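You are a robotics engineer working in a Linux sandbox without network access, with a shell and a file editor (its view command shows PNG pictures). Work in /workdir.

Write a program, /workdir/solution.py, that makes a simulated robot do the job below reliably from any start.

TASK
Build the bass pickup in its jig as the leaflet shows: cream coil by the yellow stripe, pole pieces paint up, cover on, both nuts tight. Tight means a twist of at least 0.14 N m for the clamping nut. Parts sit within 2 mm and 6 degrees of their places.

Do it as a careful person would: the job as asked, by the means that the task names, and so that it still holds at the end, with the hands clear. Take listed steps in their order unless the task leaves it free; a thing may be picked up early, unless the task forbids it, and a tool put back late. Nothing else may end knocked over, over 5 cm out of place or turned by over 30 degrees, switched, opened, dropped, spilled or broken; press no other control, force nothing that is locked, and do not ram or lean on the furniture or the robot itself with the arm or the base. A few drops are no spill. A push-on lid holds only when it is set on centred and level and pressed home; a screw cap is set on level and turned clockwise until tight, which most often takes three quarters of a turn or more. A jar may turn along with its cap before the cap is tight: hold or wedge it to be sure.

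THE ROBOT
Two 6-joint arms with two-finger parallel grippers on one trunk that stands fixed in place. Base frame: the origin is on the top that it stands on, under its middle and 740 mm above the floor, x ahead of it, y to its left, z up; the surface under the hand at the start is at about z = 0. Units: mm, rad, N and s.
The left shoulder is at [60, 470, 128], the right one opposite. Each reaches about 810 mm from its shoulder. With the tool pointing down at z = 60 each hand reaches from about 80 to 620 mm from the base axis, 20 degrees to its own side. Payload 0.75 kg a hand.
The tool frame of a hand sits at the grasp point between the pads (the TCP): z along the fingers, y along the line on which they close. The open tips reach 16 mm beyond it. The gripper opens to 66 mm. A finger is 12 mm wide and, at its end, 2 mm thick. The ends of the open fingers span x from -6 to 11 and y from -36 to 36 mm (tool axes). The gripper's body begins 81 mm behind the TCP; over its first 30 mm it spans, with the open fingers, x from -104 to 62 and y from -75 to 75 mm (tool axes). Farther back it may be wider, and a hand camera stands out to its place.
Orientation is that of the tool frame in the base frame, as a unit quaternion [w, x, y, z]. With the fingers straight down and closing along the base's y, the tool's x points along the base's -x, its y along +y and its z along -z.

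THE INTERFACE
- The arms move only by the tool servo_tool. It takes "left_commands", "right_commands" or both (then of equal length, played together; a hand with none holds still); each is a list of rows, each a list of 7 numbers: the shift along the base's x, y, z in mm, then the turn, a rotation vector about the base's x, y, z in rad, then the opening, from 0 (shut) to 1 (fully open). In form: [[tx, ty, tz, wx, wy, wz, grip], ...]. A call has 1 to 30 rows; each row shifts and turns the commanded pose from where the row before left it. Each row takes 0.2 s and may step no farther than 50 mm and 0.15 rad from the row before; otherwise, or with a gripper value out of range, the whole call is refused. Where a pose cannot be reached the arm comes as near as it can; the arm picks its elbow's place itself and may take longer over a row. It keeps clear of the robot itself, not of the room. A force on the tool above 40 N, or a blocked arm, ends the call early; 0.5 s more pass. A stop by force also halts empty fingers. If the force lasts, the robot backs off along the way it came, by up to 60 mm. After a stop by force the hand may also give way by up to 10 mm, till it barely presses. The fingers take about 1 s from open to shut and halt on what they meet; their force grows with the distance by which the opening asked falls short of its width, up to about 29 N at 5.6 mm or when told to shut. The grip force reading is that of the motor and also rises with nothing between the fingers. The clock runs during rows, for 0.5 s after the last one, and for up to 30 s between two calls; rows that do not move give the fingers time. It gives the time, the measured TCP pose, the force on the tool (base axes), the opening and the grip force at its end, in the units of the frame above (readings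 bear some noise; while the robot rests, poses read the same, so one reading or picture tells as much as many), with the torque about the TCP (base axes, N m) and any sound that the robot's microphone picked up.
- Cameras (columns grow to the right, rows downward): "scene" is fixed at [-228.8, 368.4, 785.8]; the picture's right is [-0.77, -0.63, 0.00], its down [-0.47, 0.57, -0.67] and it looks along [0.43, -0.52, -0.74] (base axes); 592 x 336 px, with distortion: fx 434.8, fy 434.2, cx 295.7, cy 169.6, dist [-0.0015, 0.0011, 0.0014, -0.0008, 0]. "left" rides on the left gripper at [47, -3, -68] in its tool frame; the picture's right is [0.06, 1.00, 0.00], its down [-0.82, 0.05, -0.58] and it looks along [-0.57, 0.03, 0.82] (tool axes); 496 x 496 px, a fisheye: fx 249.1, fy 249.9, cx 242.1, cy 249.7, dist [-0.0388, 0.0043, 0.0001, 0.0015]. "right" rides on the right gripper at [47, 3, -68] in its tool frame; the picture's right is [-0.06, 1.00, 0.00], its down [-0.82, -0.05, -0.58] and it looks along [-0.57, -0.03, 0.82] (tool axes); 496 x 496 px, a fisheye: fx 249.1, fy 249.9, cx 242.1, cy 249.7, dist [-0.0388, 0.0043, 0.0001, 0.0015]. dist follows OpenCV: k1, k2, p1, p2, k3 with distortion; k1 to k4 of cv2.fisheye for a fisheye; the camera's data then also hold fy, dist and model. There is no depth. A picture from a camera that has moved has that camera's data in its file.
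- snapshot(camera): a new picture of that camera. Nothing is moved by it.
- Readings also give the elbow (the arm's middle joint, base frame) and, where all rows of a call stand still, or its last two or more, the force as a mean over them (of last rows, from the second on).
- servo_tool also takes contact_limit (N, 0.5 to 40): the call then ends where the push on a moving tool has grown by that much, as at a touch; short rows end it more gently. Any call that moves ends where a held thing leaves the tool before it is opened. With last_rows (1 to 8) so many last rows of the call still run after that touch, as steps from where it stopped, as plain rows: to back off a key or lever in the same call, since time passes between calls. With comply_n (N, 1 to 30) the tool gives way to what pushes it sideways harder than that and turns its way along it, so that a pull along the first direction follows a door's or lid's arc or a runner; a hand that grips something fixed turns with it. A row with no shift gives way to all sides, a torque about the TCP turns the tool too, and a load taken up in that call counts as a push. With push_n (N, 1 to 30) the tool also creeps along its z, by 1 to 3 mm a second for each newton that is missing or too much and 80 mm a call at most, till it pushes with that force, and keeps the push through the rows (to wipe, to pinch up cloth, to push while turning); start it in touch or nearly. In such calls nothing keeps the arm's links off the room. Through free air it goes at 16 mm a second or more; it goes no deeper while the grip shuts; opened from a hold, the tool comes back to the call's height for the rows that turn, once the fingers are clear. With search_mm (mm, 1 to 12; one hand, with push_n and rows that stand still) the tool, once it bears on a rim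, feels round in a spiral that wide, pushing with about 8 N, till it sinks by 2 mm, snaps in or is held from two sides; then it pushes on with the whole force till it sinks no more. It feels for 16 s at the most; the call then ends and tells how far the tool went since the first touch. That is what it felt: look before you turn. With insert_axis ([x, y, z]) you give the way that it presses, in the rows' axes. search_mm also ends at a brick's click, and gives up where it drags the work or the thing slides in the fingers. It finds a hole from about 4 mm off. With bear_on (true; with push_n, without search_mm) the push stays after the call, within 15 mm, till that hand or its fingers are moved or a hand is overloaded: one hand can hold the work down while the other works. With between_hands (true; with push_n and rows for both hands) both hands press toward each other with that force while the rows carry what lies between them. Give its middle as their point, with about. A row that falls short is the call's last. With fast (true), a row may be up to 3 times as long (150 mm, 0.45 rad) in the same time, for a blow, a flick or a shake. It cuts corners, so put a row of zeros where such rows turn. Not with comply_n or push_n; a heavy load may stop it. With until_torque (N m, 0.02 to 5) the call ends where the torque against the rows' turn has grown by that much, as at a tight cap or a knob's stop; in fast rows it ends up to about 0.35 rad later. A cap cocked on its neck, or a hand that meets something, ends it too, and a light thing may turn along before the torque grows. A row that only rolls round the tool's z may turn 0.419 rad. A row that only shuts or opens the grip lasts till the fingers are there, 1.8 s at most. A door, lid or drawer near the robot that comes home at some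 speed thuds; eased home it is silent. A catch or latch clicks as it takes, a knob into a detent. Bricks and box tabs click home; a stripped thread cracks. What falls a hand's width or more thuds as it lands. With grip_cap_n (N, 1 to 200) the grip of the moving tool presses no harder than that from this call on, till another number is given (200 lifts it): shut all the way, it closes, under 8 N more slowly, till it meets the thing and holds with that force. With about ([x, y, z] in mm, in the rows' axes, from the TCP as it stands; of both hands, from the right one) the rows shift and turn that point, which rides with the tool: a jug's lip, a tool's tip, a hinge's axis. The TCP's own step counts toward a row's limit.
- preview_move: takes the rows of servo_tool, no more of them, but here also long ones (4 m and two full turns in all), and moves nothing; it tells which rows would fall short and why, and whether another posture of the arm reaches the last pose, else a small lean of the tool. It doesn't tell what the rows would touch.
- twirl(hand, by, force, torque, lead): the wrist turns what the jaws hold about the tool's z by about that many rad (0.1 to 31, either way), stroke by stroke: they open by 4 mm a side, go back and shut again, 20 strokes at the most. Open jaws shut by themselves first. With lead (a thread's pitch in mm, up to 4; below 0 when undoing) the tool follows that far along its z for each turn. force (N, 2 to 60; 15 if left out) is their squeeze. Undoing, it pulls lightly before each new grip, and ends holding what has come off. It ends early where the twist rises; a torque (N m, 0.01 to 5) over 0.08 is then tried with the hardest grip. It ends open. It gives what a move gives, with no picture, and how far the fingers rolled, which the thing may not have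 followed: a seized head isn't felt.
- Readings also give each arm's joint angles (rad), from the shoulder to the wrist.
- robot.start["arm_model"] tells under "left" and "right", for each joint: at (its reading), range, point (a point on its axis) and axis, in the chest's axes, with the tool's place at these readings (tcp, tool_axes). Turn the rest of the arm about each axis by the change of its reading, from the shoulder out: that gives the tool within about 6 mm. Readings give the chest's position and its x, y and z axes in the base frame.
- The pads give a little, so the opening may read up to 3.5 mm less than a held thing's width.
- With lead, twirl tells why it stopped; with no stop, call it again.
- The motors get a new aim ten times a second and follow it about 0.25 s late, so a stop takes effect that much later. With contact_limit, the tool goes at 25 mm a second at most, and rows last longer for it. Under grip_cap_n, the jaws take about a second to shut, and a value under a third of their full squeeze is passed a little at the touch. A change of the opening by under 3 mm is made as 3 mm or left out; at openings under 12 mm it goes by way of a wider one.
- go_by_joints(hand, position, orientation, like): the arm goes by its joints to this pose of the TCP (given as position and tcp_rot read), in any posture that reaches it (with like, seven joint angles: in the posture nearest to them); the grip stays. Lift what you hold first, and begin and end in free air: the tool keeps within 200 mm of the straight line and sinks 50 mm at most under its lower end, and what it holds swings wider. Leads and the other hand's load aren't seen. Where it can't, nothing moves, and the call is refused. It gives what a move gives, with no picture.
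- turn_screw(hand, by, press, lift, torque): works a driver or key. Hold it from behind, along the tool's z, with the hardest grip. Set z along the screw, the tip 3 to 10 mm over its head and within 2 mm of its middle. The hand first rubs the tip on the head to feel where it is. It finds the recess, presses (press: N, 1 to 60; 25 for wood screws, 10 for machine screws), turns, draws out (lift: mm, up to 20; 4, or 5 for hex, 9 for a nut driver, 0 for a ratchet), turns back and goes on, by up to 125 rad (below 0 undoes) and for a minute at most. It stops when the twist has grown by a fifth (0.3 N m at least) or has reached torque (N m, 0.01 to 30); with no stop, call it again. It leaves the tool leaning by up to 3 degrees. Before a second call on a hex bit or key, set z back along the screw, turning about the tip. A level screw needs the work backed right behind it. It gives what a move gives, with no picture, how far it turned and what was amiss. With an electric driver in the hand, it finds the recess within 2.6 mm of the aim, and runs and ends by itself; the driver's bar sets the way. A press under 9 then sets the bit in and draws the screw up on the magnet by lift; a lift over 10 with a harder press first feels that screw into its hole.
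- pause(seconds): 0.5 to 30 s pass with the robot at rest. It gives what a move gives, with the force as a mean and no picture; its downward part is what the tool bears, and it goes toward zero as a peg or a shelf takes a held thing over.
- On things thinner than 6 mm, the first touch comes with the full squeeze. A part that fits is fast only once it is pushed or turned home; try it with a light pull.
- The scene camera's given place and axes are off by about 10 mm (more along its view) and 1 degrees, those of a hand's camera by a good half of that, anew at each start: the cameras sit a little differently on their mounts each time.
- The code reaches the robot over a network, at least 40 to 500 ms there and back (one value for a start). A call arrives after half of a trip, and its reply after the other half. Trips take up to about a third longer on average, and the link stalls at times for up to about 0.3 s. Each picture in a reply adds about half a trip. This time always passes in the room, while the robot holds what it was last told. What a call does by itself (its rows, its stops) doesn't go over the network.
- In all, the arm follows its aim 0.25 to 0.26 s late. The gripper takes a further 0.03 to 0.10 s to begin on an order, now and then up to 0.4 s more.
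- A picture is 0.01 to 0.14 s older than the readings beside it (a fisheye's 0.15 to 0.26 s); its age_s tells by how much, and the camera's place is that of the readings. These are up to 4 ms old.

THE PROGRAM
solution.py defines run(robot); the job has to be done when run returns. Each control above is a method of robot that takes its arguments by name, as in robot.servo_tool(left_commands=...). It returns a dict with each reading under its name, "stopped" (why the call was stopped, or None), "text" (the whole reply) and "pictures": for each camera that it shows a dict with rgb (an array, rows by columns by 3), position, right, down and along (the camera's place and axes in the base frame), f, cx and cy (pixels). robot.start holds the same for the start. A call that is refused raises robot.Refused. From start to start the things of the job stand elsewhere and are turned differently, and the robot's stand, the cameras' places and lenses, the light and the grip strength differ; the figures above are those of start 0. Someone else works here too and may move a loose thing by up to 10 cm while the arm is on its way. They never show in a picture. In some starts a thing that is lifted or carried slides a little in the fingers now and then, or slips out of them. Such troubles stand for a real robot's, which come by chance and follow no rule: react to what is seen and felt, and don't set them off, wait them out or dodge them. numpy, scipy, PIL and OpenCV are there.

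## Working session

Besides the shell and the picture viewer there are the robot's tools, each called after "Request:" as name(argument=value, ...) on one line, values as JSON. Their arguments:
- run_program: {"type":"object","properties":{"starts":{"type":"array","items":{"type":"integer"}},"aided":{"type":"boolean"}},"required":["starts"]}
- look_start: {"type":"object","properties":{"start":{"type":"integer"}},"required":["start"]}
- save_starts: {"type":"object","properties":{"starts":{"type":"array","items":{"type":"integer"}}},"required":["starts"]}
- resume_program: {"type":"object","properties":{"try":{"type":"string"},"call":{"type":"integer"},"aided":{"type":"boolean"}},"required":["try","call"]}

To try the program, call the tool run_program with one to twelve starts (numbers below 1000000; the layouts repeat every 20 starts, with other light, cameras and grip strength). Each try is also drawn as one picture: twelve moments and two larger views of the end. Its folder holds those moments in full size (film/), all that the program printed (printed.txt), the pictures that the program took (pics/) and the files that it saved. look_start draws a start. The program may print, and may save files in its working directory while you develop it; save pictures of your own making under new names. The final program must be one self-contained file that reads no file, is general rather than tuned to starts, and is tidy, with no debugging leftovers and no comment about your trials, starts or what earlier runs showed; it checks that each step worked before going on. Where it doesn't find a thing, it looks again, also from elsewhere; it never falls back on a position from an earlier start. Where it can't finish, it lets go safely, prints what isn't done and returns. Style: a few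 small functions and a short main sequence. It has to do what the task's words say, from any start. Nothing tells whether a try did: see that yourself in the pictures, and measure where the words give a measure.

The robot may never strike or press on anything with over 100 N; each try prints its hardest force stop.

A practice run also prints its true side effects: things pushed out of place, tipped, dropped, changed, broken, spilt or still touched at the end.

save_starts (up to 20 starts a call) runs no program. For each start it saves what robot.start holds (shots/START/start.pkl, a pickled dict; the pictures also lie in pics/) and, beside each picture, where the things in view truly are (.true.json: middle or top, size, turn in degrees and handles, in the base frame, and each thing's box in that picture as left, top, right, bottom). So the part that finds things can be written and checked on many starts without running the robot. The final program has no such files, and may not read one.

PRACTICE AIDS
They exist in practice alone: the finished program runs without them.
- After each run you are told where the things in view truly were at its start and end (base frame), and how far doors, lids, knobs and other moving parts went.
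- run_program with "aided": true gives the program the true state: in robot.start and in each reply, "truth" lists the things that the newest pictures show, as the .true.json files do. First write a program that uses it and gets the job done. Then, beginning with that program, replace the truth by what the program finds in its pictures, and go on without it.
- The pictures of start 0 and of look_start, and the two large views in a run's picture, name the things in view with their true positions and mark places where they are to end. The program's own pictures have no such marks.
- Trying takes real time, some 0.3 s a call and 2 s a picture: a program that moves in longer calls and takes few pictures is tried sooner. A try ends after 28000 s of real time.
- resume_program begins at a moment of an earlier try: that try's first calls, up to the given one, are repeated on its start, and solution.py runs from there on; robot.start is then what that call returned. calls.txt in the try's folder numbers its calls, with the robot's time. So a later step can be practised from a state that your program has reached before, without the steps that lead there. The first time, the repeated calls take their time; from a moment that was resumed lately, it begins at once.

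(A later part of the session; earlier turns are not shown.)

```bash
cd /workdir && cat src/h_handling.py
```

```text
# -------------------------------------------------------- taking and putting

# How far a thing's pose may be off (mm, rad; in its own frame) in the fingers, and once built in.
IN_HAND = {"flat": [0.3, 4, 4, 0.1, 0.003, 0.004], "pole": [3, 0.03, 0.05, 0.002, 0.004, 0.001], "nut": [3, 0.03, 0.5, 0.002, 0.02, 0.001]}
SHOULDER, WRIST = np.eye(6)[1], np.array([0, 0, 0, 1, 1, 0])
DIP = 4.0
THREAD_TOP, TURNING_HEIGHT = 38.0, 69.5  # where a nut's foot meets the thread; where the fingertips just clear the cover
SNUG, TIGHT = 0.15, 0.22  # twists (N m): the one asked for, and that one with the wrist's own friction on top
NIP, LOOSE = 1.0, 25  # a hard stroke, and a turn that leaves a nut well short of the cover (rad)
SEATED = [[0.7, 0.7, 3, 0.03, 0.03, 0.02], [0.5, 0.5, 3, 0.004, 0.004, 0.001]]
JIG_PLAY, BUILT_IN = [5, 5, 3, 0.004, 0.004, 0.03], [1, 1, 0.1, 0.002, 0.002, 0.02]


def refit(bench, view, thing, start, play, reaches=(8, 5, 3, 2, 2)):
    """Fit a thing near start, in the base frame, minding what else stands in the view."""
    to_camera, held = inv(view.camera), view.arm.held
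    if held is not None:
        held.pose = view.tool @ view.arm.load
    others = [(other.shape, to_camera @ other.pose) for other in bench.things
              if not thing.same(other) and np.linalg.norm(other.middle - thing.middle) < 130]
    fit = view.fit(thing.shape, to_camera @ start, play, reaches, others)
    return fit._replace(pose=view.camera @ fit.pose)


def track(bench, arm, thing):
    """Make sure that a loose thing still is where it was, and correct its pose."""
    view = bench.look(arm)
    starts = [shift(x, y) @ thing.pose for x, y in ((0, 0), (4, 0), (-4, 0), (0, 4), (0, -4))]
    fit = max((refit(bench, view, thing, start, play_of(thing.name, start)) for start in starts), key=lambda fit: fit.count)
    log("track", thing.kind, fit, thing.pose)
    there = fit.score > 0.6 and fit.count > 0.3 * len(thing.shape.points)
    if thing.name in ROUND:
        there = fit.score > 0.4 and (overlap(view, colour_masks(view), thing.kind, fit.pose) or 0) > 0.45
    if not there:
        raise Trouble(f"the {thing.name} is no longer where it was")
    thing.pose = fit.pose


def take(bench, thing, plan):
    """Grip a loose thing as planned."""
    arm, thing.pose = plan.arm, plan.source
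    bench.use(arm)
    others = [other for other in bench.things if other is not thing]
    arm.opening = max((opening_for(thing.name, spare) for spare in SPARE),
                      key=lambda opening: min(bench.margins(thing.pose @ plan.grip, opening, others)[1:].min(), 1.5))
    bench.travel(arm, bench.above(arm, thing.pose @ plan.grip))
    arm.send([], rest=2)
    track(bench, arm, thing)
    tips = apply(thing.pose @ plan.grip, finger_slices(arm.opening, 1, 2)[0])[:, 2].min()
    arm.settle(shift(z=thing.top + 4 - tips) @ thing.pose @ plan.grip, within=1, tries=3)
    track(bench, arm, thing)
    if arm.settle(thing.pose @ plan.grip, within=0.5, tries=4) > 2.5:
        raise Trouble(f"the fingers did not get down round the {thing.name}")
    arm.set_jaws(0)
    if abs(arm.width + 1 - GRIP_WIDTH[thing.name]) > 2:
        raise Trouble(f"the fingers missed the {thing.name}")
    arm.held, arm.load = thing, squared(inv(arm.tool) @ thing.pose, inv(plan.grip))
    arm.taken, arm.source = arm.load, thing.pose


def squared(load, planned):
    """A pose in the tool frame, centred and lined up as the pads do it."""
    step = between(planned, load) * [1, 0, 1, 0, 1, 0]
    return shift(*step[:3]) @ pose(motion(step)[:3, :3] @ planned[:3, :3], planned[:3, 3])


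def holding(arm):
    return arm.held is not None and arm.width > GRIP_WIDTH[arm.held.name] - 4


def measure_load(view):
    """Measure how the thing lies in the fingers, where it may have slid. Gives whether that is clear enough to go on."""
    arm, usable = view.arm, view.usable
    thing = arm.held
    if not holding(arm):
        raise Trouble(f"the {thing.name} slipped out of the fingers")
    view.usable = view.rim if thing.name == "pole" else usable
    starts = [arm.taken] if thing.name in ROUND else [arm.taken @ shift(z=-slide) @ turn(X, tilt) for slide in (0, 4, 8) for tilt in (0, -5, 5)]
    fit = max((view.fit(thing.shape, inv(arm.mount()) @ start, IN_HAND.get(thing.name, IN_HAND["flat"])) for start in starts),
              key=lambda fit: fit.score)
    view.usable = usable
    log("load", thing.kind, fit, inv(arm.mount()) @ arm.taken)
    if fit.score > 0.3:
        arm.load = arm.mount() @ fit.pose
    return fit.score > 0.4 or thing.name in ROUND


def look_with_load(bench, arm):
    view = bench.look(arm)
    if not measure_load(view):
        raise Trouble(f"the {arm.held.name} has shifted in the fingers")
    return view


def let_go(bench, arm):
    """Open the fingers a little and rise clear."""
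    if arm.held is not None:
        arm.held.pose = arm.tool @ arm.load
    arm.held = None
    arm.set_jaws(min(max(arm.width + 1 + LET_GO, 16), FULL_OPENING))
    arm.move(bench.above(arm, arm.tool), rest=4)


def lower(arm, T, floor):
    """Sink toward T in short steps, till the tool is at most floor above it or is held up. Gives its height over T."""
    aim = height = (arm.tool - T)[2, 3]
    while aim > floor and height - aim < 3.5:
        aim = max(aim - 5.5, floor)
        arm.move(shift(z=aim) @ T, rest=3)
        height = (arm.tool - T)[2, 3]
        log("  lower", round(aim, 1), (arm.tool - T)[:3, 3])
    return height


def put_down(bench, arm, target):
    """Set the held thing on the table."""
    bench.travel(arm, bench.above(arm, target @ inv(arm.load)))
    arm.send([], rest=2)
    measure_load(bench.look(arm))
    arm.settle(shift(z=5) @ target @ inv(arm.load), within=1, tries=3)
    lower(arm, target @ inv(arm.load), -1.5)
    thing = arm.held
    let_go(bench, arm)
    thing.pose = shift(*(thing.pose - target)[:2, 3]) @ target


def swung(arm, q, z):
    """The posture q with the shoulder alone turned to put the tool at the height z."""
    return q + SHOULDER * (z - arm.true_pose(q)[2, 3]) / arm.chain(q)[1][2, 1]


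def line_up(arm, T):
    """Hover so that the shoulder's arc, the arm's steadiest move, leads down through T."""
    hover = arm.true_pose(swung(arm, arm.nearby(T), T[2, 3] + 3.5))
    for count in range(8):
        miss = (arm.true_pose(swung(arm, arm.q, T[2, 3])) - T)[:2, 3]
        if np.linalg.norm(miss) < 0.25 + 0.05 * count and abs((arm.tool - hover)[2, 3]) < 2:
            break
        arm.settle(hover, within=0, tries=1)
    log("  lined up", count, miss, (arm.tool - T)[2, 3])


def dip(arm, T):
    """Swing down a little past T, where a part meets its opening, and stir it there till it sinks. Gives whether it did."""
    leads = arm.leads(arm.q)
    command = swung(arm, arm.q, T[2, 3] - DIP) + np.where(SHOULDER, leads[1], leads.mean(0))
    arm.send([command], rest=3)
    log("  dip", (arm.tool - T)[:3, 3], np.array(arm.reply[arm.hand + "_ft_force"]))
    sideways = np.linalg.pinv(arm.chain(arm.q)[1][:2] * WRIST)
    for radius in (1.5, 2.2, 2.9, 3.6):
        if (arm.tool - T)[2, 3] < 1.5 - DIP:
            break
        arm.send([command + sideways @ (radius * way[:2]) for way in circle(9)], rest=2)
        log("  stir", radius, (arm.tool - T)[:3, 3], np.array(arm.reply[arm.hand + "_ft_force"]))
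    return (arm.tool - T)[2, 3] < 1.5 - DIP


def wind(arm, angle, height=None, **options):
    """Roll the wrist alone, clockwise, the shoulder bearing down toward a height if one is given. Gives why it stopped, or None."""
    leads = arm.leads(arm.q)
    command = arm.q + leads.mean(0) if height is None else swung(arm, arm.q, height) + np.where(SHOULDER, leads[1], leads.mean(0))
    return arm.send([command + arm.clockwise * part for part in np.linspace(0, angle, int(abs(angle) / 0.135) + 2)[1:]], **options)


def roll_span(bench, arm):
    """The least and the greatest roll that the wrist reaches from here with the gripper clear of the surroundings."""
    ends = []
    for way in BOTH:
        q, step = arm.q, 0.2 * way * arm.clockwise
        while way * (q @ arm.clockwise) < 2.6 and bench.margins(arm.true_pose(q + step), arm.opening)[1:].min() > 1:
            q = q + step
        ends.append(q @ arm.clockwise)
    return ends


def twist(arm):
    return arm.reply[arm.hand + "_ft_torque"][2]


def grip_head(arm, axis, roll):
    """Open the fingers, roll the wrist to this angle and grip the nut's head afresh."""
    def upright():
        return shift(*axis) @ turn(Z, heading(-arm.tool[:3, 0])) @ DOWN

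    arm.set_jaws(GRIP_WIDTH["nut"] + 10)
    arm.settle(upright(), within=3, tries=2)
    wind(arm, roll - arm.roll)
    arm.settle(upright(), within=0.8, tries=3)
    arm.set_jaws(0)
    if abs(arm.width + 1 - GRIP_WIDTH["nut"]) > 2:
        raise Trouble("the nut is not on its stud")


def nip_up(arm):
    """Turn on in small steps past a whole flat of the head, so that the nut takes all the twist that the pads can give.

    Gives the greatest twist read (N m)."""
    command, start, twists = arm.q + arm.leads(arm.q).mean(0), arm.tool[:3, 3], [0]
    for angle in np.linspace(0, NIP, 9)[1:]:
        if arm.send([command + arm.clockwise * angle]):
            break
        twists.append(twist(arm))
        log("    ", twists[-1], arm.tool[:3, 3] - start, arm.width)
        if twists[-1] > 2 * SNUG or np.linalg.norm(arm.tool[:3, 3] - start) > 3.5 or arm.tool[2, 3] < TURNING_HEIGHT - 2.5:
            break
    log("  nip", np.array(twists), arm.tool[:3, 3], arm.width)
    return max(twists)


def run_down(bench, arm, stud, most, raised=0):
    """Turn a nut down its stud, stroke by stroke, by about so many rad. Gives whether it met resistance before that."""
    (first, last), turned, stopped = roll_span(bench, arm), 0, False
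    if last - first < NIP:
        raise Trouble("there is no room for turning the nut")
    while turned < most and not stopped:
        grip_head(arm, [*stud[:2], TURNING_HEIGHT + raised * (turned < 14)], first)
        while arm.roll < last - 0.2 and not stopped:
            stopped = wind(arm, min(last - arm.roll, 1.6), TURNING_HEIGHT, until_torque=0.08) or twist(arm) > SNUG
        turned += arm.roll - first
        log("  stroke", round(turned, 1), arm.tool[:3, 3], twist(arm), arm.width, bool(stopped), arm.reply[arm.hand + "_ft_force"])
    return bool(stopped)


def tighten(bench, step):
    """Turn a nut on till it is tight."""
    (arm, stud), peaks = bench.studs[step.seat[1, 3]], [0]
    bench.use(arm)
    arm.opening = opening_for("nut", 10)
    poses = [shift(*stud[:2], TURNING_HEIGHT) @ turn(Z, angle) @ DOWN for angle in range(0, 360, 30)]
    T = max(poses, key=lambda T: (arm.posture(T) is not None, bench.margins(T, arm.opening)[1:].min()))
    bench.travel(arm, bench.above(arm, T))
    arm.settle(T, within=1, tries=3)
    last = roll_span(bench, arm)[1]
    while len(peaks) < 12 and (peaks[-1] >= SNUG or run_down(bench, arm, stud, 45)):
        grip_head(arm, [*stud[:2], TURNING_HEIGHT + 1], min(arm.roll, last - NIP))
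        peaks.append(nip_up(arm))
        if sum(peak >= TIGHT for peak in peaks) >= 2 or min(peaks[-5:]) >= SNUG:
            return let_go(bench, arm)
    raise Trouble("the nut does not get tight")


# ------------------------------------------------------------------ building

Step = collections.namedtuple("Step", "kind seat base entry")


def make_steps():
    """The leaflet's steps: the part, its seat in the jig, what carries it, and how high above its seat it first meets that."""
    deck = BLOCK_TOP + PLATE_TOP
    sides = {"cream": -COIL_X, "black": COIL_X}
    return ([Step("plate", shift(z=BLOCK_TOP), ["jig"], STUD_TOP - BLOCK_TOP)]
            + [Step(coil, shift(x, 0, deck), ["plate"], 7) for coil, x in sides.items()]
            + [Step(paint, shift(sides[coil], y, deck), [coil], COIL_TOP) for paint, coil in (("blue", "black"), ("red", "cream"))
               for y in HOLE_YS]
            + [Step("cover", shift(z=deck), ["jig", "cream", "black"], STUD_TOP - deck)]
            + [Step("nut", shift(0, end * STUD_Y, THREAD_TOP), ["jig"], STUD_TOP - THREAD_TOP) for end in BOTH])


def sight_seat(bench, view, step):
    """How the seat, as this view shows it, lies off the place where it is expected: a list of one, or of none."""
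    fit = refit(bench, view, bench.jig, bench.jig.pose, JIG_PLAY)
    log("jig", "", fit, bench.jig.pose)
    if fit.count < 15 or fit.score < 0.6:
        return []
    drift, offsets = fit.pose @ inv(bench.jig.pose), []
    for thing in bench.things:
        if thing is bench.jig and "jig" in step.base:
            offsets.append(between(thing.pose @ step.seat, drift @ thing.pose @ step.seat))
        elif thing.done and thing.kind in step.base:
            fit = refit(bench, view, thing, drift @ thing.pose, BUILT_IN, (4, 3, 2, 2))
            log("base", thing.kind, fit, drift @ thing.pose)
            carried = (fit.pose if fit.score > 0.55 and fit.count > 25 else drift @ thing.pose) @ inv(thing.pose)
            offsets.append(between(bench.jig.pose @ step.seat, carried @ bench.jig.pose @ step.seat))
    return [np.mean(offsets, 0)]


def aim(bench, arm, step, target):
    """Bring the held part right over its seat. Gives the tool pose at which it is seated."""
    wide, offsets = GRIP_WIDTH[arm.held.name] > 30, []
    for sides in ((82, 68, 50), (-82, -68, -50)) if wide else ((0,),):
        poses = [bench.above(arm, target @ shift(side) @ inv(arm.load)) for side in sides]
        for T in [T for T in poses if not wide or arm.posture(T) is not None and bench.margins(T, arm.width).min() > 1][:1]:
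            bench.travel(arm, T)
            arm.send([], rest=2)
            offsets += sight_seat(bench, look_with_load(bench, arm), step)
    seat = displaced(target, np.mean(offsets or [np.zeros(6)], 0))
    bench.travel(arm, bench.above(arm, seat @ inv(arm.load)))
    arm.settle(shift(z=step.entry + 4) @ seat @ inv(arm.load), within=0.6, tries=2)
    view = look_with_load(bench, arm)
    offsets = offsets if wide else sight_seat(bench, view, step) or offsets
    if not offsets:
        raise Trouble("the jig can't be made out")
    return displaced(target, np.mean(offsets, 0)) @ inv(arm.load)


def insert(bench, arm, step, target):
    """Lower the held part into its seat. Gives where its foot has got to."""
    for _ in range(3):
        T = aim(bench, arm, step, target)
        line_up(arm, shift(z=step.entry) @ T)
        if dip(arm, shift(z=step.entry) @ T):
            T[:2, 3] = arm.tool[:2, 3]
            if lower(arm, T, -2.5) < 3.5:
                return apply(T @ arm.load, np.zeros(3))
        arm.move(bench.above(arm, arm.tool))
    raise Trouble(f"the {arm.held.name} would not go into its seat")


def choose(bench, step):
    """The part that serves a step best, and its next move."""
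    parts = [thing for thing in bench.things if thing.kind == step.kind and not thing.done]
    plans = [(part, next_move(bench, part, bench.jig.pose @ step.seat)) for part in [part for part in parts if part.upright] or parts]
    part, plan = min(plans, key=lambda option: option[1].cost, default=(None, None))
    if plan is None or plan.arm is None:
        raise Trouble(f"no {step.kind} part is in sight and in reach")
    return part, plan


def fetch(bench, step):
    """Get a part for this step into a hand, the right way up. Gives the move that seats it."""
    for _ in range(4):
        part, plan = choose(bench, step)
        if not part.upright:
            bench.inspect(part.middle, 25)
            part, plan = choose(bench, step)
        log("FETCH", step.kind, plan.arm.hand, round(plan.cost, 1), part.middle, part.pose[:3, 2], "to", plan.target[:3, 3], "lean", round(np.degrees(np.arccos(-(plan.source @ plan.grip)[2, 2]))))
        take(bench, part, plan)
        if bench.jig.covers(plan.target[:3, 3], 0):
            return plan
        put_down(bench, plan.arm, plan.target)
    raise Trouble(f"the {step.kind} part could not be brought into a good position")


def sits(bench, arm, part):
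    """Whether the hand's camera shows a part at its pose in the jig."""
    view = bench.look(arm)
    jig = refit(bench, view, bench.jig, bench.jig.pose, JIG_PLAY)
    seat = jig.pose @ inv(bench.jig.pose) @ part.pose
    fit = refit(bench, view, part, seat, SEATED[part.name in ROUND], (5, 3, 2, 2))
    off = np.abs(apply(fit.pose, part.shape.corners) - apply(seat, part.shape.corners)).max(0)
    log("seated", part.kind, fit, seat)
    log("   off", off, "jig", jig.score, jig.count, overlap(view, colour_masks(view), part.kind, fit.pose) if part.name in ROUND else "")
    if part.name in ROUND:
        return fit.score > 0.5 and (off < [2.5, 2.5, 6]).all() and (overlap(view, colour_masks(view), part.kind, fit.pose) or 0) > 0.5
    return fit.score > 0.65 and (off < [2, 2, 2.8]).all()


def seat_taken(bench, arm, part):
    """Whether a part sits at its pose in the jig, as seen from above and from several sides."""
    bench.use(arm)
    arm.opening = opening_for(part.name)
    poses = [bench.above(arm, shift(*part.middle) @ turn(Z, angle) @ DOWN) for angle in (0, 60, -60, 120, -120)]
    for T in [T for T in poses if bench.safe(arm, T)][:3]:
        bench.travel(arm, T)
        arm.send([], rest=3)
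        if sits(bench, arm, part):
            return True
    return False


def build(bench, step):
    """Put one part into its seat, unless it has got there in a try before. Nuts are left loose."""
    part = Thing(step.kind, bench.jig.pose @ step.seat)
    arm, foot = bench.nearest(part.middle), part.pose[:3, 3]
    if not (bench.mishaps and seat_taken(bench, arm, part)):
        plan = fetch(bench, step)
        arm, carried = plan.arm, plan.arm.held
        foot = insert(bench, arm, step, plan.target)
        if part.name == "nut":
            arm.held, carried.pose = None, part.pose
            run_down(bench, arm, foot, LOOSE, raised=2)
            part.pose = shift(z=-3) @ part.pose
        let_go(bench, arm)
        bench.things.remove(carried)
        if not (sits(bench, arm, part) or seat_taken(bench, arm, part)):
            raise Trouble(f"the {part.name} does not sit in its place")
    bench.things = [thing for thing in bench.things if not part.same(thing)] + [part]
    part.done = True
    if part.name == "nut":
        bench.studs[step.seat[1, 3]] = arm, foot
```

```bash
cd /workdir && cat harness.py dev_main.py final.py edit.py build.sh flat_test.py dropset.py drops.py show.py
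```

```text
import sys,time,pickle,os,copy; sys.path.insert(0,'/workdir')
import lib
from lib import *
np.set_printoptions(precision=2,suppress=True,linewidth=200)
class Proxy:
    def __init__(s,robot,n=0): s.robot=robot; s.start=robot.start; s.Refused=robot.Refused; s.n=n; s.truth=None; s.last=None
    def __getattr__(s,name):
        f=getattr(s.robot,name)
        def call(**k):
            r=f(**k); s.n+=1; s.truth=r.get('truth',s.truth)
            if r.get('stopped') and 'torque grew' not in r['stopped']: print(f'  [{s.n}]',r['stopped'][11:80])
            if name=='snapshot': s.last=r
            return r
        return call
def checkpoint(b,name):
    r=b.robot; b.robot=None
    for a in b.arms: a.robot=None
    pickle.dump((b,r.n),open(f'ck_{name}.pkl','wb')); b.robot=r
    for a in b.arms: a.robot=r
    log('checkpoint',name,'call',r.n)
def restore(robot,path):
    b,n=pickle.load(open('/workdir/runs/'+path,'rb')); b.robot=Proxy(robot,n)
    for a in b.arms: a.robot=b.robot
    for a in b.arms: a.clockwise=np.eye(6)[5]*np.sign(a.axes[5]@a.flange[:3,2])
    for t in b.things: t.shape=SHAPES[t.name]
    return b
def describe(b): print(' '.join(f"{t.kind}{'' if t.upright else '~'}{t.middle[:2].round().astype(int).tolist()}".replace(' ','') for t in b.things))
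LOG=[]
def keep(b,arm,tag):
    r=b.robot.snapshot(camera=arm.hand); pic=r['pictures'][arm.hand]
    LOG.append(dict(tag=tag,hand=arm.hand,q=arm.q.copy(),width=arm.width,pic=pic,truth=r.get('truth'),errors=arm.errors.copy(),
        grip=arm.load,taken=getattr(arm,'taken',None),held=None if arm.held is None else b.things.index(arm.held),things=[(t.kind,t.pose.copy(),t.done) for t in b.things]))
    pickle.dump(LOG.pop(),open('log.pkl','ab')); keep.n+=1; LINES.append(''); open('log.txt','a').write(f'[{keep.n-1}] '); return View(arm,pic)
keep.n=0
def relive(b,e):
    a=b.arms[e['hand']=='right']; a.q=e['q']; a.width=e['width']; a.errors=e['errors']; a.load=e['grip']; a.taken=e.get('taken'); b.things=[]
    for k,T,d in e['things']: b.things.append(Thing(k,T)); b.things[-1].done=d
    b.jig=b.things[0]; a.held=None if e['held'] is None else b.things[e['held']]
    return a,View(a,e['pic'])
def six(T):
    d=between(np.eye(4),T); return np.r_[d[:3],np.degrees(d[3:])]
def spy():
    def look(b,arm): return keep(b,arm,f'{b.robot.n}')
    Bench.look=look
def truth_line(T,kind=None):
    return ' '.join(f"{t['name'].replace(' ','_')}{np.round(t['centre']).astype(int).tolist()}t{round(t.get('tilt',0))}".replace(' ','') for t in T or [] if 'centre' in t and (kind is None or kind in t['name']))
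def instrument():
    spy(); build,recover,explore,inspect,search=lib.build,lib.recover,Bench.explore,Bench.inspect,Bench.search
    def stock(b): log('STOCK',' '.join(f"{t.kind}{'' if t.upright else '~'}{t.middle.round().astype(int).tolist()}".replace(' ','') for t in b.things if not t.done))
    def b2(b,step):
        build(b,step); checkpoint(b,f"s{sum(t.done for t in b.things)-4}")
    def r2(b,step,twist):
        print('T',step.kind,b.robot.n,LINES[-1][8:70]); checkpoint(b,f't{b.robot.n}'); recover(b,step,twist)
    def e2(b): explore(b); stock(b); checkpoint(b,'explored')
    def i2(b,p,r): inspect(b,p,r); stock(b)
    def s2(b,t): search(b,t); stock(b)
    lib.build,lib.recover,Bench.explore,Bench.inspect,Bench.search=b2,r2,e2,i2,s2
import sys; sys.path.insert(0,'/workdir')
import harness, lib
harness.instrument()
def run(robot):
    lib.run(harness.Proxy(robot))
"""Make the self-contained solution from the sources: drop the dev log."""
import glob,re,ast
text=''.join(open(f).read() for f in sorted(glob.glob('/workdir/src/[a-z]_*.py')) if not f.endswith('a_log.py'))
lines=[l for l in text.split('\n') if not re.match(r'\s*log\(',l)]
text='\n'.join(lines); ast.parse(text); assert not re.search(r'(?<![\w.])log\(',text)
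open('/workdir/solution.py','w').write(text); print(len(lines),'lines')
def sub(path, old, new, count=1):
    path='/workdir/src/'+path; s=open(path).read(); assert old in s, (path, old); open(path,'w').write(s.replace(old,new,count))
def swap(path, start, end, new):
    path='/workdir/src/'+path; s=open(path).read(); a=s.index(start); b=s.index(end,a+1) if end else len(s); open(path,'w').write(s[:a]+new+s[b:])
cd /workdir; cat src/[a-z]_*.py > lib.py
from dropset import *
import time
lib.log=lambda *a: LINES.append(a)
ims=[]
for k,(run,kind,b,views,es,point,t) in enumerate(c for c in cases() if c[1]!='nut'):
    if len(sys.argv)>1 and f'{run[9:]}{kind}' not in sys.argv[1:]: continue
    t0=time.time(); masks={v:colour_masks(v) for v in views}; LINES.clear()
    f=spot_flat(views,masks,kind,b.ground,b.things)
    off=np.array([b.jig.pose[0,3]-round((b.jig.pose[0,3]-13)/50)*50-13,b.jig.pose[1,3]-round(b.jig.pose[1,3]/50)*50,0])
    P=np.array(t['centre'])+off
    s=' '.join(f"{l[3]:.2f}/{l[4]:.1f}" for l in LINES)
    if f: th=f[0]; c=apply(th.pose,[0,0,4.3 if kind=='plate' else th.shape.size[2]/2]); print(run[9:],kind,th.name[-4:],(c-P).round(1),'tilt',round(np.degrees(np.arccos(th.pose[2,2]))),t.get('tilt',0),'|',s,f'{time.time()-t0:.1f}s')
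    else: print(run[9:],kind,'NONE',t.get('tilt',0),'|',s)
    if len(sys.argv)>1:
        l=max((l for l in LINES if l[4]>.2),key=lambda l:l[3]); T=l[6]
        for v,e in zip(views,es): ims.append(crop(v,gam(e['pic']['rgb'],.8),P,shown(v,SHAPES[l[2]],T),r=90,sc=2))
if ims: save('s',grid(ims,4))
from show import *
import glob,os,re
def cases():
    for run in sorted(glob.glob('runs/050_start*')):
        run=run[5:]; L=logof(run)
        for kind,n in re.findall(r'DROP (\w+) .*\] (\d+)',open(f'runs/{run}/log.txt').read()):
            n=int(n); b=bench(f'{run}/ck_drop_{kind}.pkl'); b.mishaps=[]; m=pickle.load(open(f'runs/{run}/ck_seen_{kind}.pkl','rb'))[1]
            es=[e for e in L[n:n+4] if int(e['tag'])<m]; point=b.working.tool[:3,3]; views=[]
            for e in es:
                a=b.arms[e['hand']=='right']; a.q=e['q']; a.width=e['width']; views.append(View(a,e['pic']))
            name={'plate':'baseplate','cream':'coil','black':'coil'}.get(kind,kind)
            before=[t['centre'] for e in L[:n] for t in e['truth'] or [] if name in t['name']]
            tr=[t for e in es for t in e['truth'] or [] if name in t['name']]
            new=[t for t in tr if all(np.linalg.norm(np.subtract(t['centre'],c))>3 for c in before)] or tr
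            yield run,kind,b,views,es,point,min(new,key=lambda t:np.linalg.norm(t['centre']-point)) if new else None
if __name__=='__main__':
    ims=[]
    for run,kind,b,views,es,point,t in cases():
        if kind=='nut' or t is None: continue
        P=np.array(t['centre'])+[b.jig.pose[0,3]-round((b.jig.pose[0,3]-13)/50)*50-13,0,0]
        k=max(range(len(views)),key=lambda k:views[k].sample(views[k].project(apply(inv(views[k].camera),P+30*circle(12))),views[k].usable).sum())
        im=crop(views[k],gam(es[k]['pic']['rgb'],.8),P,None,r=95,sc=1).copy(); cv2.putText(im,f"{run[9:]} {kind} t{t.get('tilt',0)}",(2,12),0,.42,(255,255,0),1,cv2.LINE_AA); ims.append(im)
    save('s',grid(ims,8))
import sys; sys.path.insert(0,'/workdir')
import os, harness, lib
from harness import *
harness.instrument()
def drop(b,step,rng):
    plan=fetch(b,step) if step.kind not in('nut',) else None
    if plan is None:
        part,plan=choose(b,step); take(b,part,plan)
    arm=plan.arm; part=arm.held
    A=b.above(arm,arm.tool); B=b.above(arm,plan.target@inv(arm.load)); s=min(rng.uniform(.35,1.05),1)
    d=between(A,B); T=b.above(arm,displaced(A,d*s))
    b.travel(arm,T if arm.posture(T) is not None else B); arm.send([],rest=2)
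    arm.opening=min(arm.width+12,66); arm.send([],rest=6); arm.held=None; b.things.remove(part)
    checkpoint(b,f'drop_{step.kind}'); log('DROP',step.kind,s,arm.tool[:3,3],harness.keep.n)
    b.inspect(arm.tool[:3,3],130); checkpoint(b,f'seen_{step.kind}')
def run(robot):
    n=int(os.getcwd().split('start')[-1]); rng=np.random.default_rng(n); b=Bench(Proxy(robot)); S=make_steps(); b.explore()
    built=[0,1,3][n%3]
    for i in (0,1,2,11,12):
        try:
            b.mishaps=[]
            if i<built: lib.build(b,S[i])
            else: drop(b,S[i],rng)
        except Trouble as e: print('T',i,e); b.working.held=None; let_go(b,b.working)
import sys
from harness import *
from tools import save,grid,flip
from off import overlay
class R: start=None; Refused=Exception
def bench(path='016_start0/ck_explored.pkl'):
    b=restore(R,path)
    for a in b.arms: a.load=None
    return b
def logof(run):
    f=open(f'/workdir/runs/{run}/log.pkl','rb'); L=[]
    while f.peek(1): e=pickle.load(f); L+=e if isinstance(e,list) else [e]
    return L
if __name__=='__main__':
    L=logof(sys.argv[1]); idx=[int(i) for i in sys.argv[2].split(',')]; ims=[]
    for i in idx:
        im=flip(L[i]['pic']['rgb']); cv2.putText(im,f"{i} {L[i]['tag']}",(4,16),0,.55,(255,255,0),1,cv2.LINE_AA); ims.append(im)
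    save('s',grid(ims,min(3,len(ims))))
def crop(v,rgb,P,extra=None,r=45,sc=5):
    c=v.project(apply(inv(v.camera),[P]))[0]
    M=np.array([[-sc,0,(c[0]+r)*sc],[0,-sc,(c[1]+r)*sc]],float)
    im=cv2.warpAffine(rgb,M,(2*r*sc,2*r*sc),flags=cv2.INTER_CUBIC)
    if extra is not None and len(extra):
        for p in v.project(apply(inv(v.camera),extra)): cv2.circle(im,tuple(np.int32((M@[*p,1])*16).tolist()),22,(255,0,255),-1,cv2.LINE_AA,4)
    return im
def shown(v,shape,T):
    eye=apply(inv(T),v.camera[:3,3]); P,_=shape.edges(eye); return apply(T,P[~shape.hides(eye,P)])
def gam(im,g=.6): return (255*(im/255.)**g).astype(np.uint8)
```

```bash
cd /workdir && grep -n "def spot_flat" -A32 tmp/src_ctx5/e_finding.py; cat why.py nutpics.py plan_all.py; ls runs | tail -30; du -sh runs; df -h /workdir | tail -1
```

```text
191:def spot_flat(views, masks):
192-    """The rack, the baseplate, the coils and the cover, each from the view that shows it best."""
193-    things = []
194-    sights = [sight for view in views for name in ("rack", "plate", "cover", "coil")
195-              for sight in sight_flat(view, name, masks[view]["any"], [8, 8, 2, 0.02, 0.02, 0.2])]
196-    for view, name, fit in sorted(sights, key=lambda sight: np.linalg.norm(sight.fit.pose[:3, 3]) / sight.fit.score ** 4):
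197-        fit, kind = view.fit(SHAPES[name], fit.pose, ON_TABLE, (2,)), name
198-        if name == "coil":
199-            face = view.project(apply(fit.pose, [(0, y, COIL_TOP) for y in (-19, 0, 19)]))
200-            kind = "cream" if np.median(view.sample(face, view.tints()[2])) > 0.25 else "black"
201-        thing = Thing(kind, levelled(view.camera @ fit.pose, REST_HEIGHT[name]))
202-        if not any(other.covers(thing.middle, 5) for other in things):
203-            things.append(thing)
204-    return things
205-
206-
207-class Ground:
208-    """A map of what stands ahead of the robot and is too big to be a part: the leaflet and the mat's rim."""
209-
210-    CELL, CORNER, SIZE = 4.0, np.array([180, -700]), (150, 350)
211-
212-    def __init__(self):
213-        self.cells = np.c_[np.argwhere(np.ones(self.SIZE)) * self.CELL + self.CORNER, np.zeros(np.prod(self.SIZE))]
214-        self.open, self.distance = self.cells[:, 0] < 200, np.full(self.SIZE, 999.0)
215-
216-    def add(self, views, masks, things):
217-        for view in views:
218-            seen = apply(inv(view.camera), self.cells)
219-            bare = cv2.morphologyEx(np.uint8(view.usable & ~masks[view]["any"] & (view.tints()[2] > -0.8)),
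220-                                    cv2.MORPH_OPEN, np.ones((7, 7), np.uint8))
221-            shown = view.sample(view.project(seen).reshape(*self.SIZE, 2), bare).ravel() > 0.9
222-            self.open |= shown & (np.linalg.norm(seen, axis=1) < 600)
223-        for thing in things:
from show import *
def why(path,kind,angles):
    b=bench(path); b.mishaps=[]
    for th in [t for t in b.things if t.kind==kind and not t.done]:
        print(path,th.kind,th.middle,th.pose[:3,2],'room',b.ground.room(th.middle[None]))
        others=[o for o in b.things if o is not th]; names=['table','leaflet','foot','tube','baseL','baseR']
        rows=[]
        for c,g in grips(th.name,angles):
            for P in alike(th,th.pose):
                T=P@g; m=b.margins(T,opening_for(th.name),others); near=[o.kind for o in others if np.linalg.norm(o.pose[:3,3]-T[:3,3])<300]
                k=m[1:].argmin()+1; rows.append((min(m[1:].min(),9*np.sign(m[0])),f"z{T[:3,2]} x{T[:3,0]} table {m[0]:.1f} worst {(names+near)[k]} {m[k]:.1f} {[a.posture(T) is not None for a in b.arms]}"))
        for r in sorted(rows,reverse=True)[:5]: print('   ',r[1])
if __name__=='__main__':
    why('048_start5/ck_t733.pkl','nut',(35,135)); why('048_start10/ck_t627.pkl','nut',(35,135)); why('048_start9/ck_t121.pkl','cream',(0,30)); why('048_start13/ck_s9.pkl','red',(0,30))
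from show import *
import sys
def sheet(items,cols=5,r=70,sc=2):
    ims=[]
    for run,idx in items:
        L=logof(run); b=bench(run+'/ck_explored.pkl')
        for i in idx:
            e=L[i]; a,v=relive(b,e); P=apply(v.tool,[3,0,16])
            if a.held is not None: a.held.pose=v.tool@a.load; th=a.held
            else: th=min([t for t in b.things if t.name in ROUND and not t.done],key=lambda t:np.linalg.norm(t.middle-P))
            im=crop(v,gam(e['pic']['rgb'],.75),th.middle,shown(v,th.shape,th.pose)[::2],r=r,sc=sc).copy()
            cv2.putText(im,f"{run[4:]} {i}",(4,16),0,.5,(255,255,0),1,cv2.LINE_AA); ims.append(im)
    save('s',grid(ims,cols))
if __name__=='__main__':
    sheet([('049_start10',[88,93,119,120,121]),('049_start13',[107,108,109,110,111]),('049_start21',[126,127,128,142,143])],r=75)
from show import *
import time,sys
RUNS='042_start0 042_start3 042_start4 048_start5 048_start46 048_start7 048_start8 048_start9 048_start10 048_start11 048_start12 048_start13 048_start14 048_start16 048_start18'.split()
S=make_steps()
def fake(a,path,rest=0,**k): a.q=path[-1]
Arm.follow=fake
rng=np.random.default_rng(int(sys.argv[1])); bad=0; n=0; slow=0
for it in range(int(sys.argv[2])):
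    run=RUNS[rng.integers(len(RUNS))]; b=bench(run+'/ck_explored.pkl'); b.mishaps=[]
    for a in b.arms: a.held=None; a.q=a.posture(shift(230,a.side*400,220)@DOWN)
    k=rng.choice([1,2,3,8,11,12,12]); st=S[k]
    for s in S[:k]:
        c=[t for t in b.things if t.kind==s.kind and not t.done]
        if c: t=c[rng.integers(len(c))]; t.pose=b.jig.pose@s.seat; t.done=True
    c=[t for t in b.things if t.kind==st.kind and not t.done]
    if not c: continue
    th=c[0]
    for t in c[1:]: t.done=True
    ly=th.name in ROUND and (not th.upright or rng.random()<0.4)
    for _ in range(200):
        d=rng.uniform(0,100)*circle(36)[rng.integers(36)]; m=th.middle+d
        P=shift(*m[:2])@(lying(th.name,rng.uniform(0,360)) if ly else turn(Z,rng.uniform(0,360)))
        pts=apply(P,np.vstack([th.shape.points,th.shape.corners])); pts[:,2]=1
        if min(s.distance(apply(inv(T),pts)).min() for s,T in b.bodies+[(o.shape,o.pose) for o in b.things if o is not th])>8 and b.ground.room(pts).min()>15 and m[0]>-60: break
    else: continue
    th.pose=P; t0=time.time(); n+=1; trail=[]
    try:
        for _ in range(4):
            part,plan=choose(b,st); a=plan.arm; a.opening=opening_for(th.name); trail.append(round(plan.cost))
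            if rng.random()<0.7: a.q=np.where(a.clockwise,rng.uniform(-2.7,2.7),a.posture(shift(*b.jig.pose[:2,3],90)@DOWN))
            trail.append('go'); b.travel(a,b.above(a,plan.source@plan.grip)); a.q=a.nearby(plan.source@plan.grip); a.held=part; a.load=inv(plan.grip); a.opening=0
            trail.append('carry'); b.travel(a,b.above(a,plan.target@plan.grip)); a.q=a.nearby(plan.target@plan.grip); a.held=None; part.pose=plan.target
            if b.jig.covers(plan.target[:3,3],0): break
        else: raise Trouble('loops')
    except Trouble as e:
        bad+=1; print(run,st.kind,'lying' if ly else '',P[:3,3].round(),'room',b.ground.room(P[None,:3,3]).round(),heading(P[:3,2] if ly else P[:3,1]).round(),trail,e,flush=True)
    slow=max(slow,time.time()-t0)
print(n,'bad',bad,'slowest',slow)
048_start18
048_start46
048_start5
048_start7
048_start8
048_start9
049_start10
049_start11
049_start13
049_start14
049_start15
049_start17
049_start19
049_start21
049_start22
049_start40
049_start5
049_start9
050_start0
050_start1
050_start12
050_start13
050_start15
050_start17
050_start3
050_start4
050_start6
050_start7
050_start8
050_start9
7.2G	runs
/dev/vda        252G  8.6G   73G  11% /
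```

```bash
cd /workdir && sh build.sh && time python flat_test.py
```

```text
0 cream coil [0.2 1.1 0.1] tilt 2 180 | 1.00/1.0 0.49/0.0 0.50/1.0 0.50/0.2 0.00/0.5 0.25/0.0 0.75/0.5 0.00/0.0 1.3s
0 black coil [-0.5  0.1 -0.6] tilt 0 180 | 0.93/1.0 0.43/0.0 0.59/1.0 0.34/0.0 0.00/0.5 0.24/0.0 0.00/0.5 0.16/0.0 1.3s
0 cover over [-0.   0.  -0.7] tilt 8 8 | 0.99/1.0 0.55/1.0 0.57/1.0 0.8s
1 cream edge [ 0.4 -0.2  1.1] tilt 3 90 | 0.50/0.2 0.66/1.0 0.24/0.0 0.40/1.0 0.29/0.0 0.50/1.0 0.32/0.2 0.52/0.8 1.3s
1 black coil [ 0.5 -1.1 -0.1] tilt 5 180 | 0.88/1.0 0.43/0.0 0.39/0.2 0.43/0.0 0.17/0.2 0.46/0.2 0.51/0.0 0.83/0.5 1.4s
1 cover over [ 0.2 -0.6 -0.3] tilt 0 0 | 1.00/1.0 0.55/1.0 0.52/1.0 0.23/1.0 0.9s
12 plate late [ 0.8 -0.6 -0.5] tilt 15 15 | 0.92/1.0 0.49/1.0 0.52/1.0 0.50/1.0 0.8s
12 cream coil [ 0.7  0.4 -0.2] tilt 16 17 | 1.00/1.0 0.37/0.0 0.34/0.8 0.36/0.0 0.38/0.5 0.30/0.0 0.23/0.0 0.19/0.0 1.4s
12 black coil [ 2.1 -0.6  0.3] tilt 3 0 | 0.93/1.0 0.54/0.0 0.07/0.0 0.18/0.0 0.31/0.0 0.34/0.0 0.14/0.2 0.32/0.0 1.2s
12 cover over [ 1.4 -0.9 -0.3] tilt 0 0 | 0.99/1.0 0.99/1.0 0.24/1.0 0.55/1.0 0.9s
13 cream coil [-0.5 -0.4  0.5] tilt 4 4 | 0.96/0.2 0.43/0.0 0.32/0.0 0.27/0.0 0.00/0.5 0.00/0.0 0.24/0.5 0.25/0.0 1.1s
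13 black coil [-0.8 -0.8  0.3] tilt 6 5 | 0.95/1.0 0.39/0.0 0.16/0.8 0.30/0.0 0.07/0.8 0.27/0.0 0.23/0.8 0.30/0.0 1.2s
13 cover NONE 180 | 0.41/1.0 0.37/0.8 0.39/1.0 0.32/0.5
15 plate late [ 0.8 -0.4 -0.1] tilt 15 18 | 0.72/1.0 0.50/1.0 0.40/1.0 0.43/1.0 0.8s
15 cream coil [-0.4 -0.2  1. ] tilt 1 0 | 1.00/1.0 0.31/0.0 0.67/1.0 0.35/0.0 0.41/0.5 0.26/0.0 0.25/0.8 0.25/0.2 1.3s
15 black NONE 90 | 0.37/0.0 0.58/0.8 0.15/0.8 0.23/0.0 0.15/0.8 0.26/0.0 0.21/0.8 0.20/0.0
15 cover over [-1.  -0.3  0.1] tilt 0 0 | 0.98/1.0 0.53/1.0 0.54/1.0 0.47/1.0 0.8s
17 cover NONE 3 | 0.53/1.0 0.21/1.0 0.28/1.0 0.23/1.0
3 cream edge [-0.6  0.1  2.3] tilt 2 90 | 0.46/0.2 0.78/1.0 0.42/0.2 0.49/0.0 0.66/0.2 0.46/0.0 0.56/0.8 0.17/0.0 1.2s
3 black coil [ 0.7 -0.6 -0.4] tilt 3 180 | 0.84/1.0 0.36/0.0 0.35/0.5 0.42/0.0 0.00/0.8 0.06/0.0 0.00/0.8 0.10/0.0 1.3s
3 cover over [ 0.2 -0.2  0.3] tilt 18 18 | 0.51/1.0 0.52/1.0 0.91/1.0 0.39/1.0 0.9s
4 cream coil [0.1 1.4 1.1] tilt 1 0 | 1.00/0.5 0.51/0.0 0.67/0.5 0.41/0.0 0.33/0.2 0.33/0.0 0.79/0.5 0.32/0.0 1.3s
4 black NONE 87 | 0.51/0.0 0.55/1.0 0.07/0.2 0.25/0.0 0.19/0.5 0.25/0.0 0.20/0.5 0.25/0.0
4 cover over [-0.3  0.8 -0.3] tilt 33 33 | 0.97/1.0 0.27/1.0 0.59/1.0 0.20/0.8 0.9s
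6 plate NONE 18 | 0.53/1.0 0.38/1.0 0.59/0.8 0.35/1.0
6 cream NONE 106 | 0.30/0.2 0.37/0.0 0.39/0.2 0.53/0.2 0.42/0.2 0.55/0.8 0.38/0.0 0.54/0.5
6 black coil [-1.1 -0.3  0. ] tilt 1 0 | 0.93/1.0 0.43/0.0 0.43/0.0 0.36/0.0 0.21/0.8 0.36/0.0 0.19/0.5 0.22/0.0 1.2s
6 cover over [-1.   0.6  0.5] tilt 20 20 | 0.81/1.0 0.44/1.0 0.44/1.0 0.35/0.2 0.8s
7 black coil [ 0.1  0.6 -1.8] tilt 1 180 | 0.90/1.0 0.58/0.0 0.00/0.0 0.06/0.0 0.14/0.2 0.25/0.0 0.12/0.2 0.26/0.0 1.1s
7 cover NONE 0 | 0.40/1.0 0.41/1.0 0.23/0.8 0.31/0.8
8 cover over [-0.1 -1.  -0.4] tilt 16 16 | 0.95/1.0 0.52/1.0 0.58/1.0 0.21/1.0 0.9s
9 plate late [ 1.   0.1 -4.9] tilt 31 30 | 0.48/1.0 0.52/1.0 0.77/1.0 0.30/1.0 0.7s
9 cream edge [-0.3  0.1  7.3] tilt 15 90 | 0.64/1.0 0.77/0.5 0.47/0.0 0.63/0.5 0.19/0.8 0.24/0.0 0.67/0.0 0.63/0.0 1.2s
9 black NONE 90 | 0.41/0.0 0.57/1.0 0.25/0.8 0.23/0.0 0.15/0.8 0.26/0.0 0.24/0.8 0.27/0.0
9 cover over [ 0.2 -0.3  0.4] tilt 39 39 | 0.83/1.0 0.34/1.0 0.19/1.0 0.22/0.8 0.8s
real	0m38.130s
user	0m38.097s
sys	0m0.228s
```

```bash
cd /workdir && python flat_test.py 17cover 7cover 6plate 9plate 15plate
```

```text
15 plate late [ 0.8 -0.4 -0.1] tilt 15 18 | 0.72/1.0 0.50/1.0 0.40/1.0 0.43/1.0 0.7s
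17 cover NONE 3 | 0.53/1.0 0.21/1.0 0.28/1.0 0.23/1.0
6 plate NONE 18 | 0.53/1.0 0.38/1.0 0.59/0.8 0.35/1.0
7 cover NONE 0 | 0.40/1.0 0.41/1.0 0.23/0.8 0.31/0.8
9 plate late [ 1.   0.1 -4.9] tilt 31 30 | 0.48/1.0 0.52/1.0 0.77/1.0 0.30/1.0 0.7s
```

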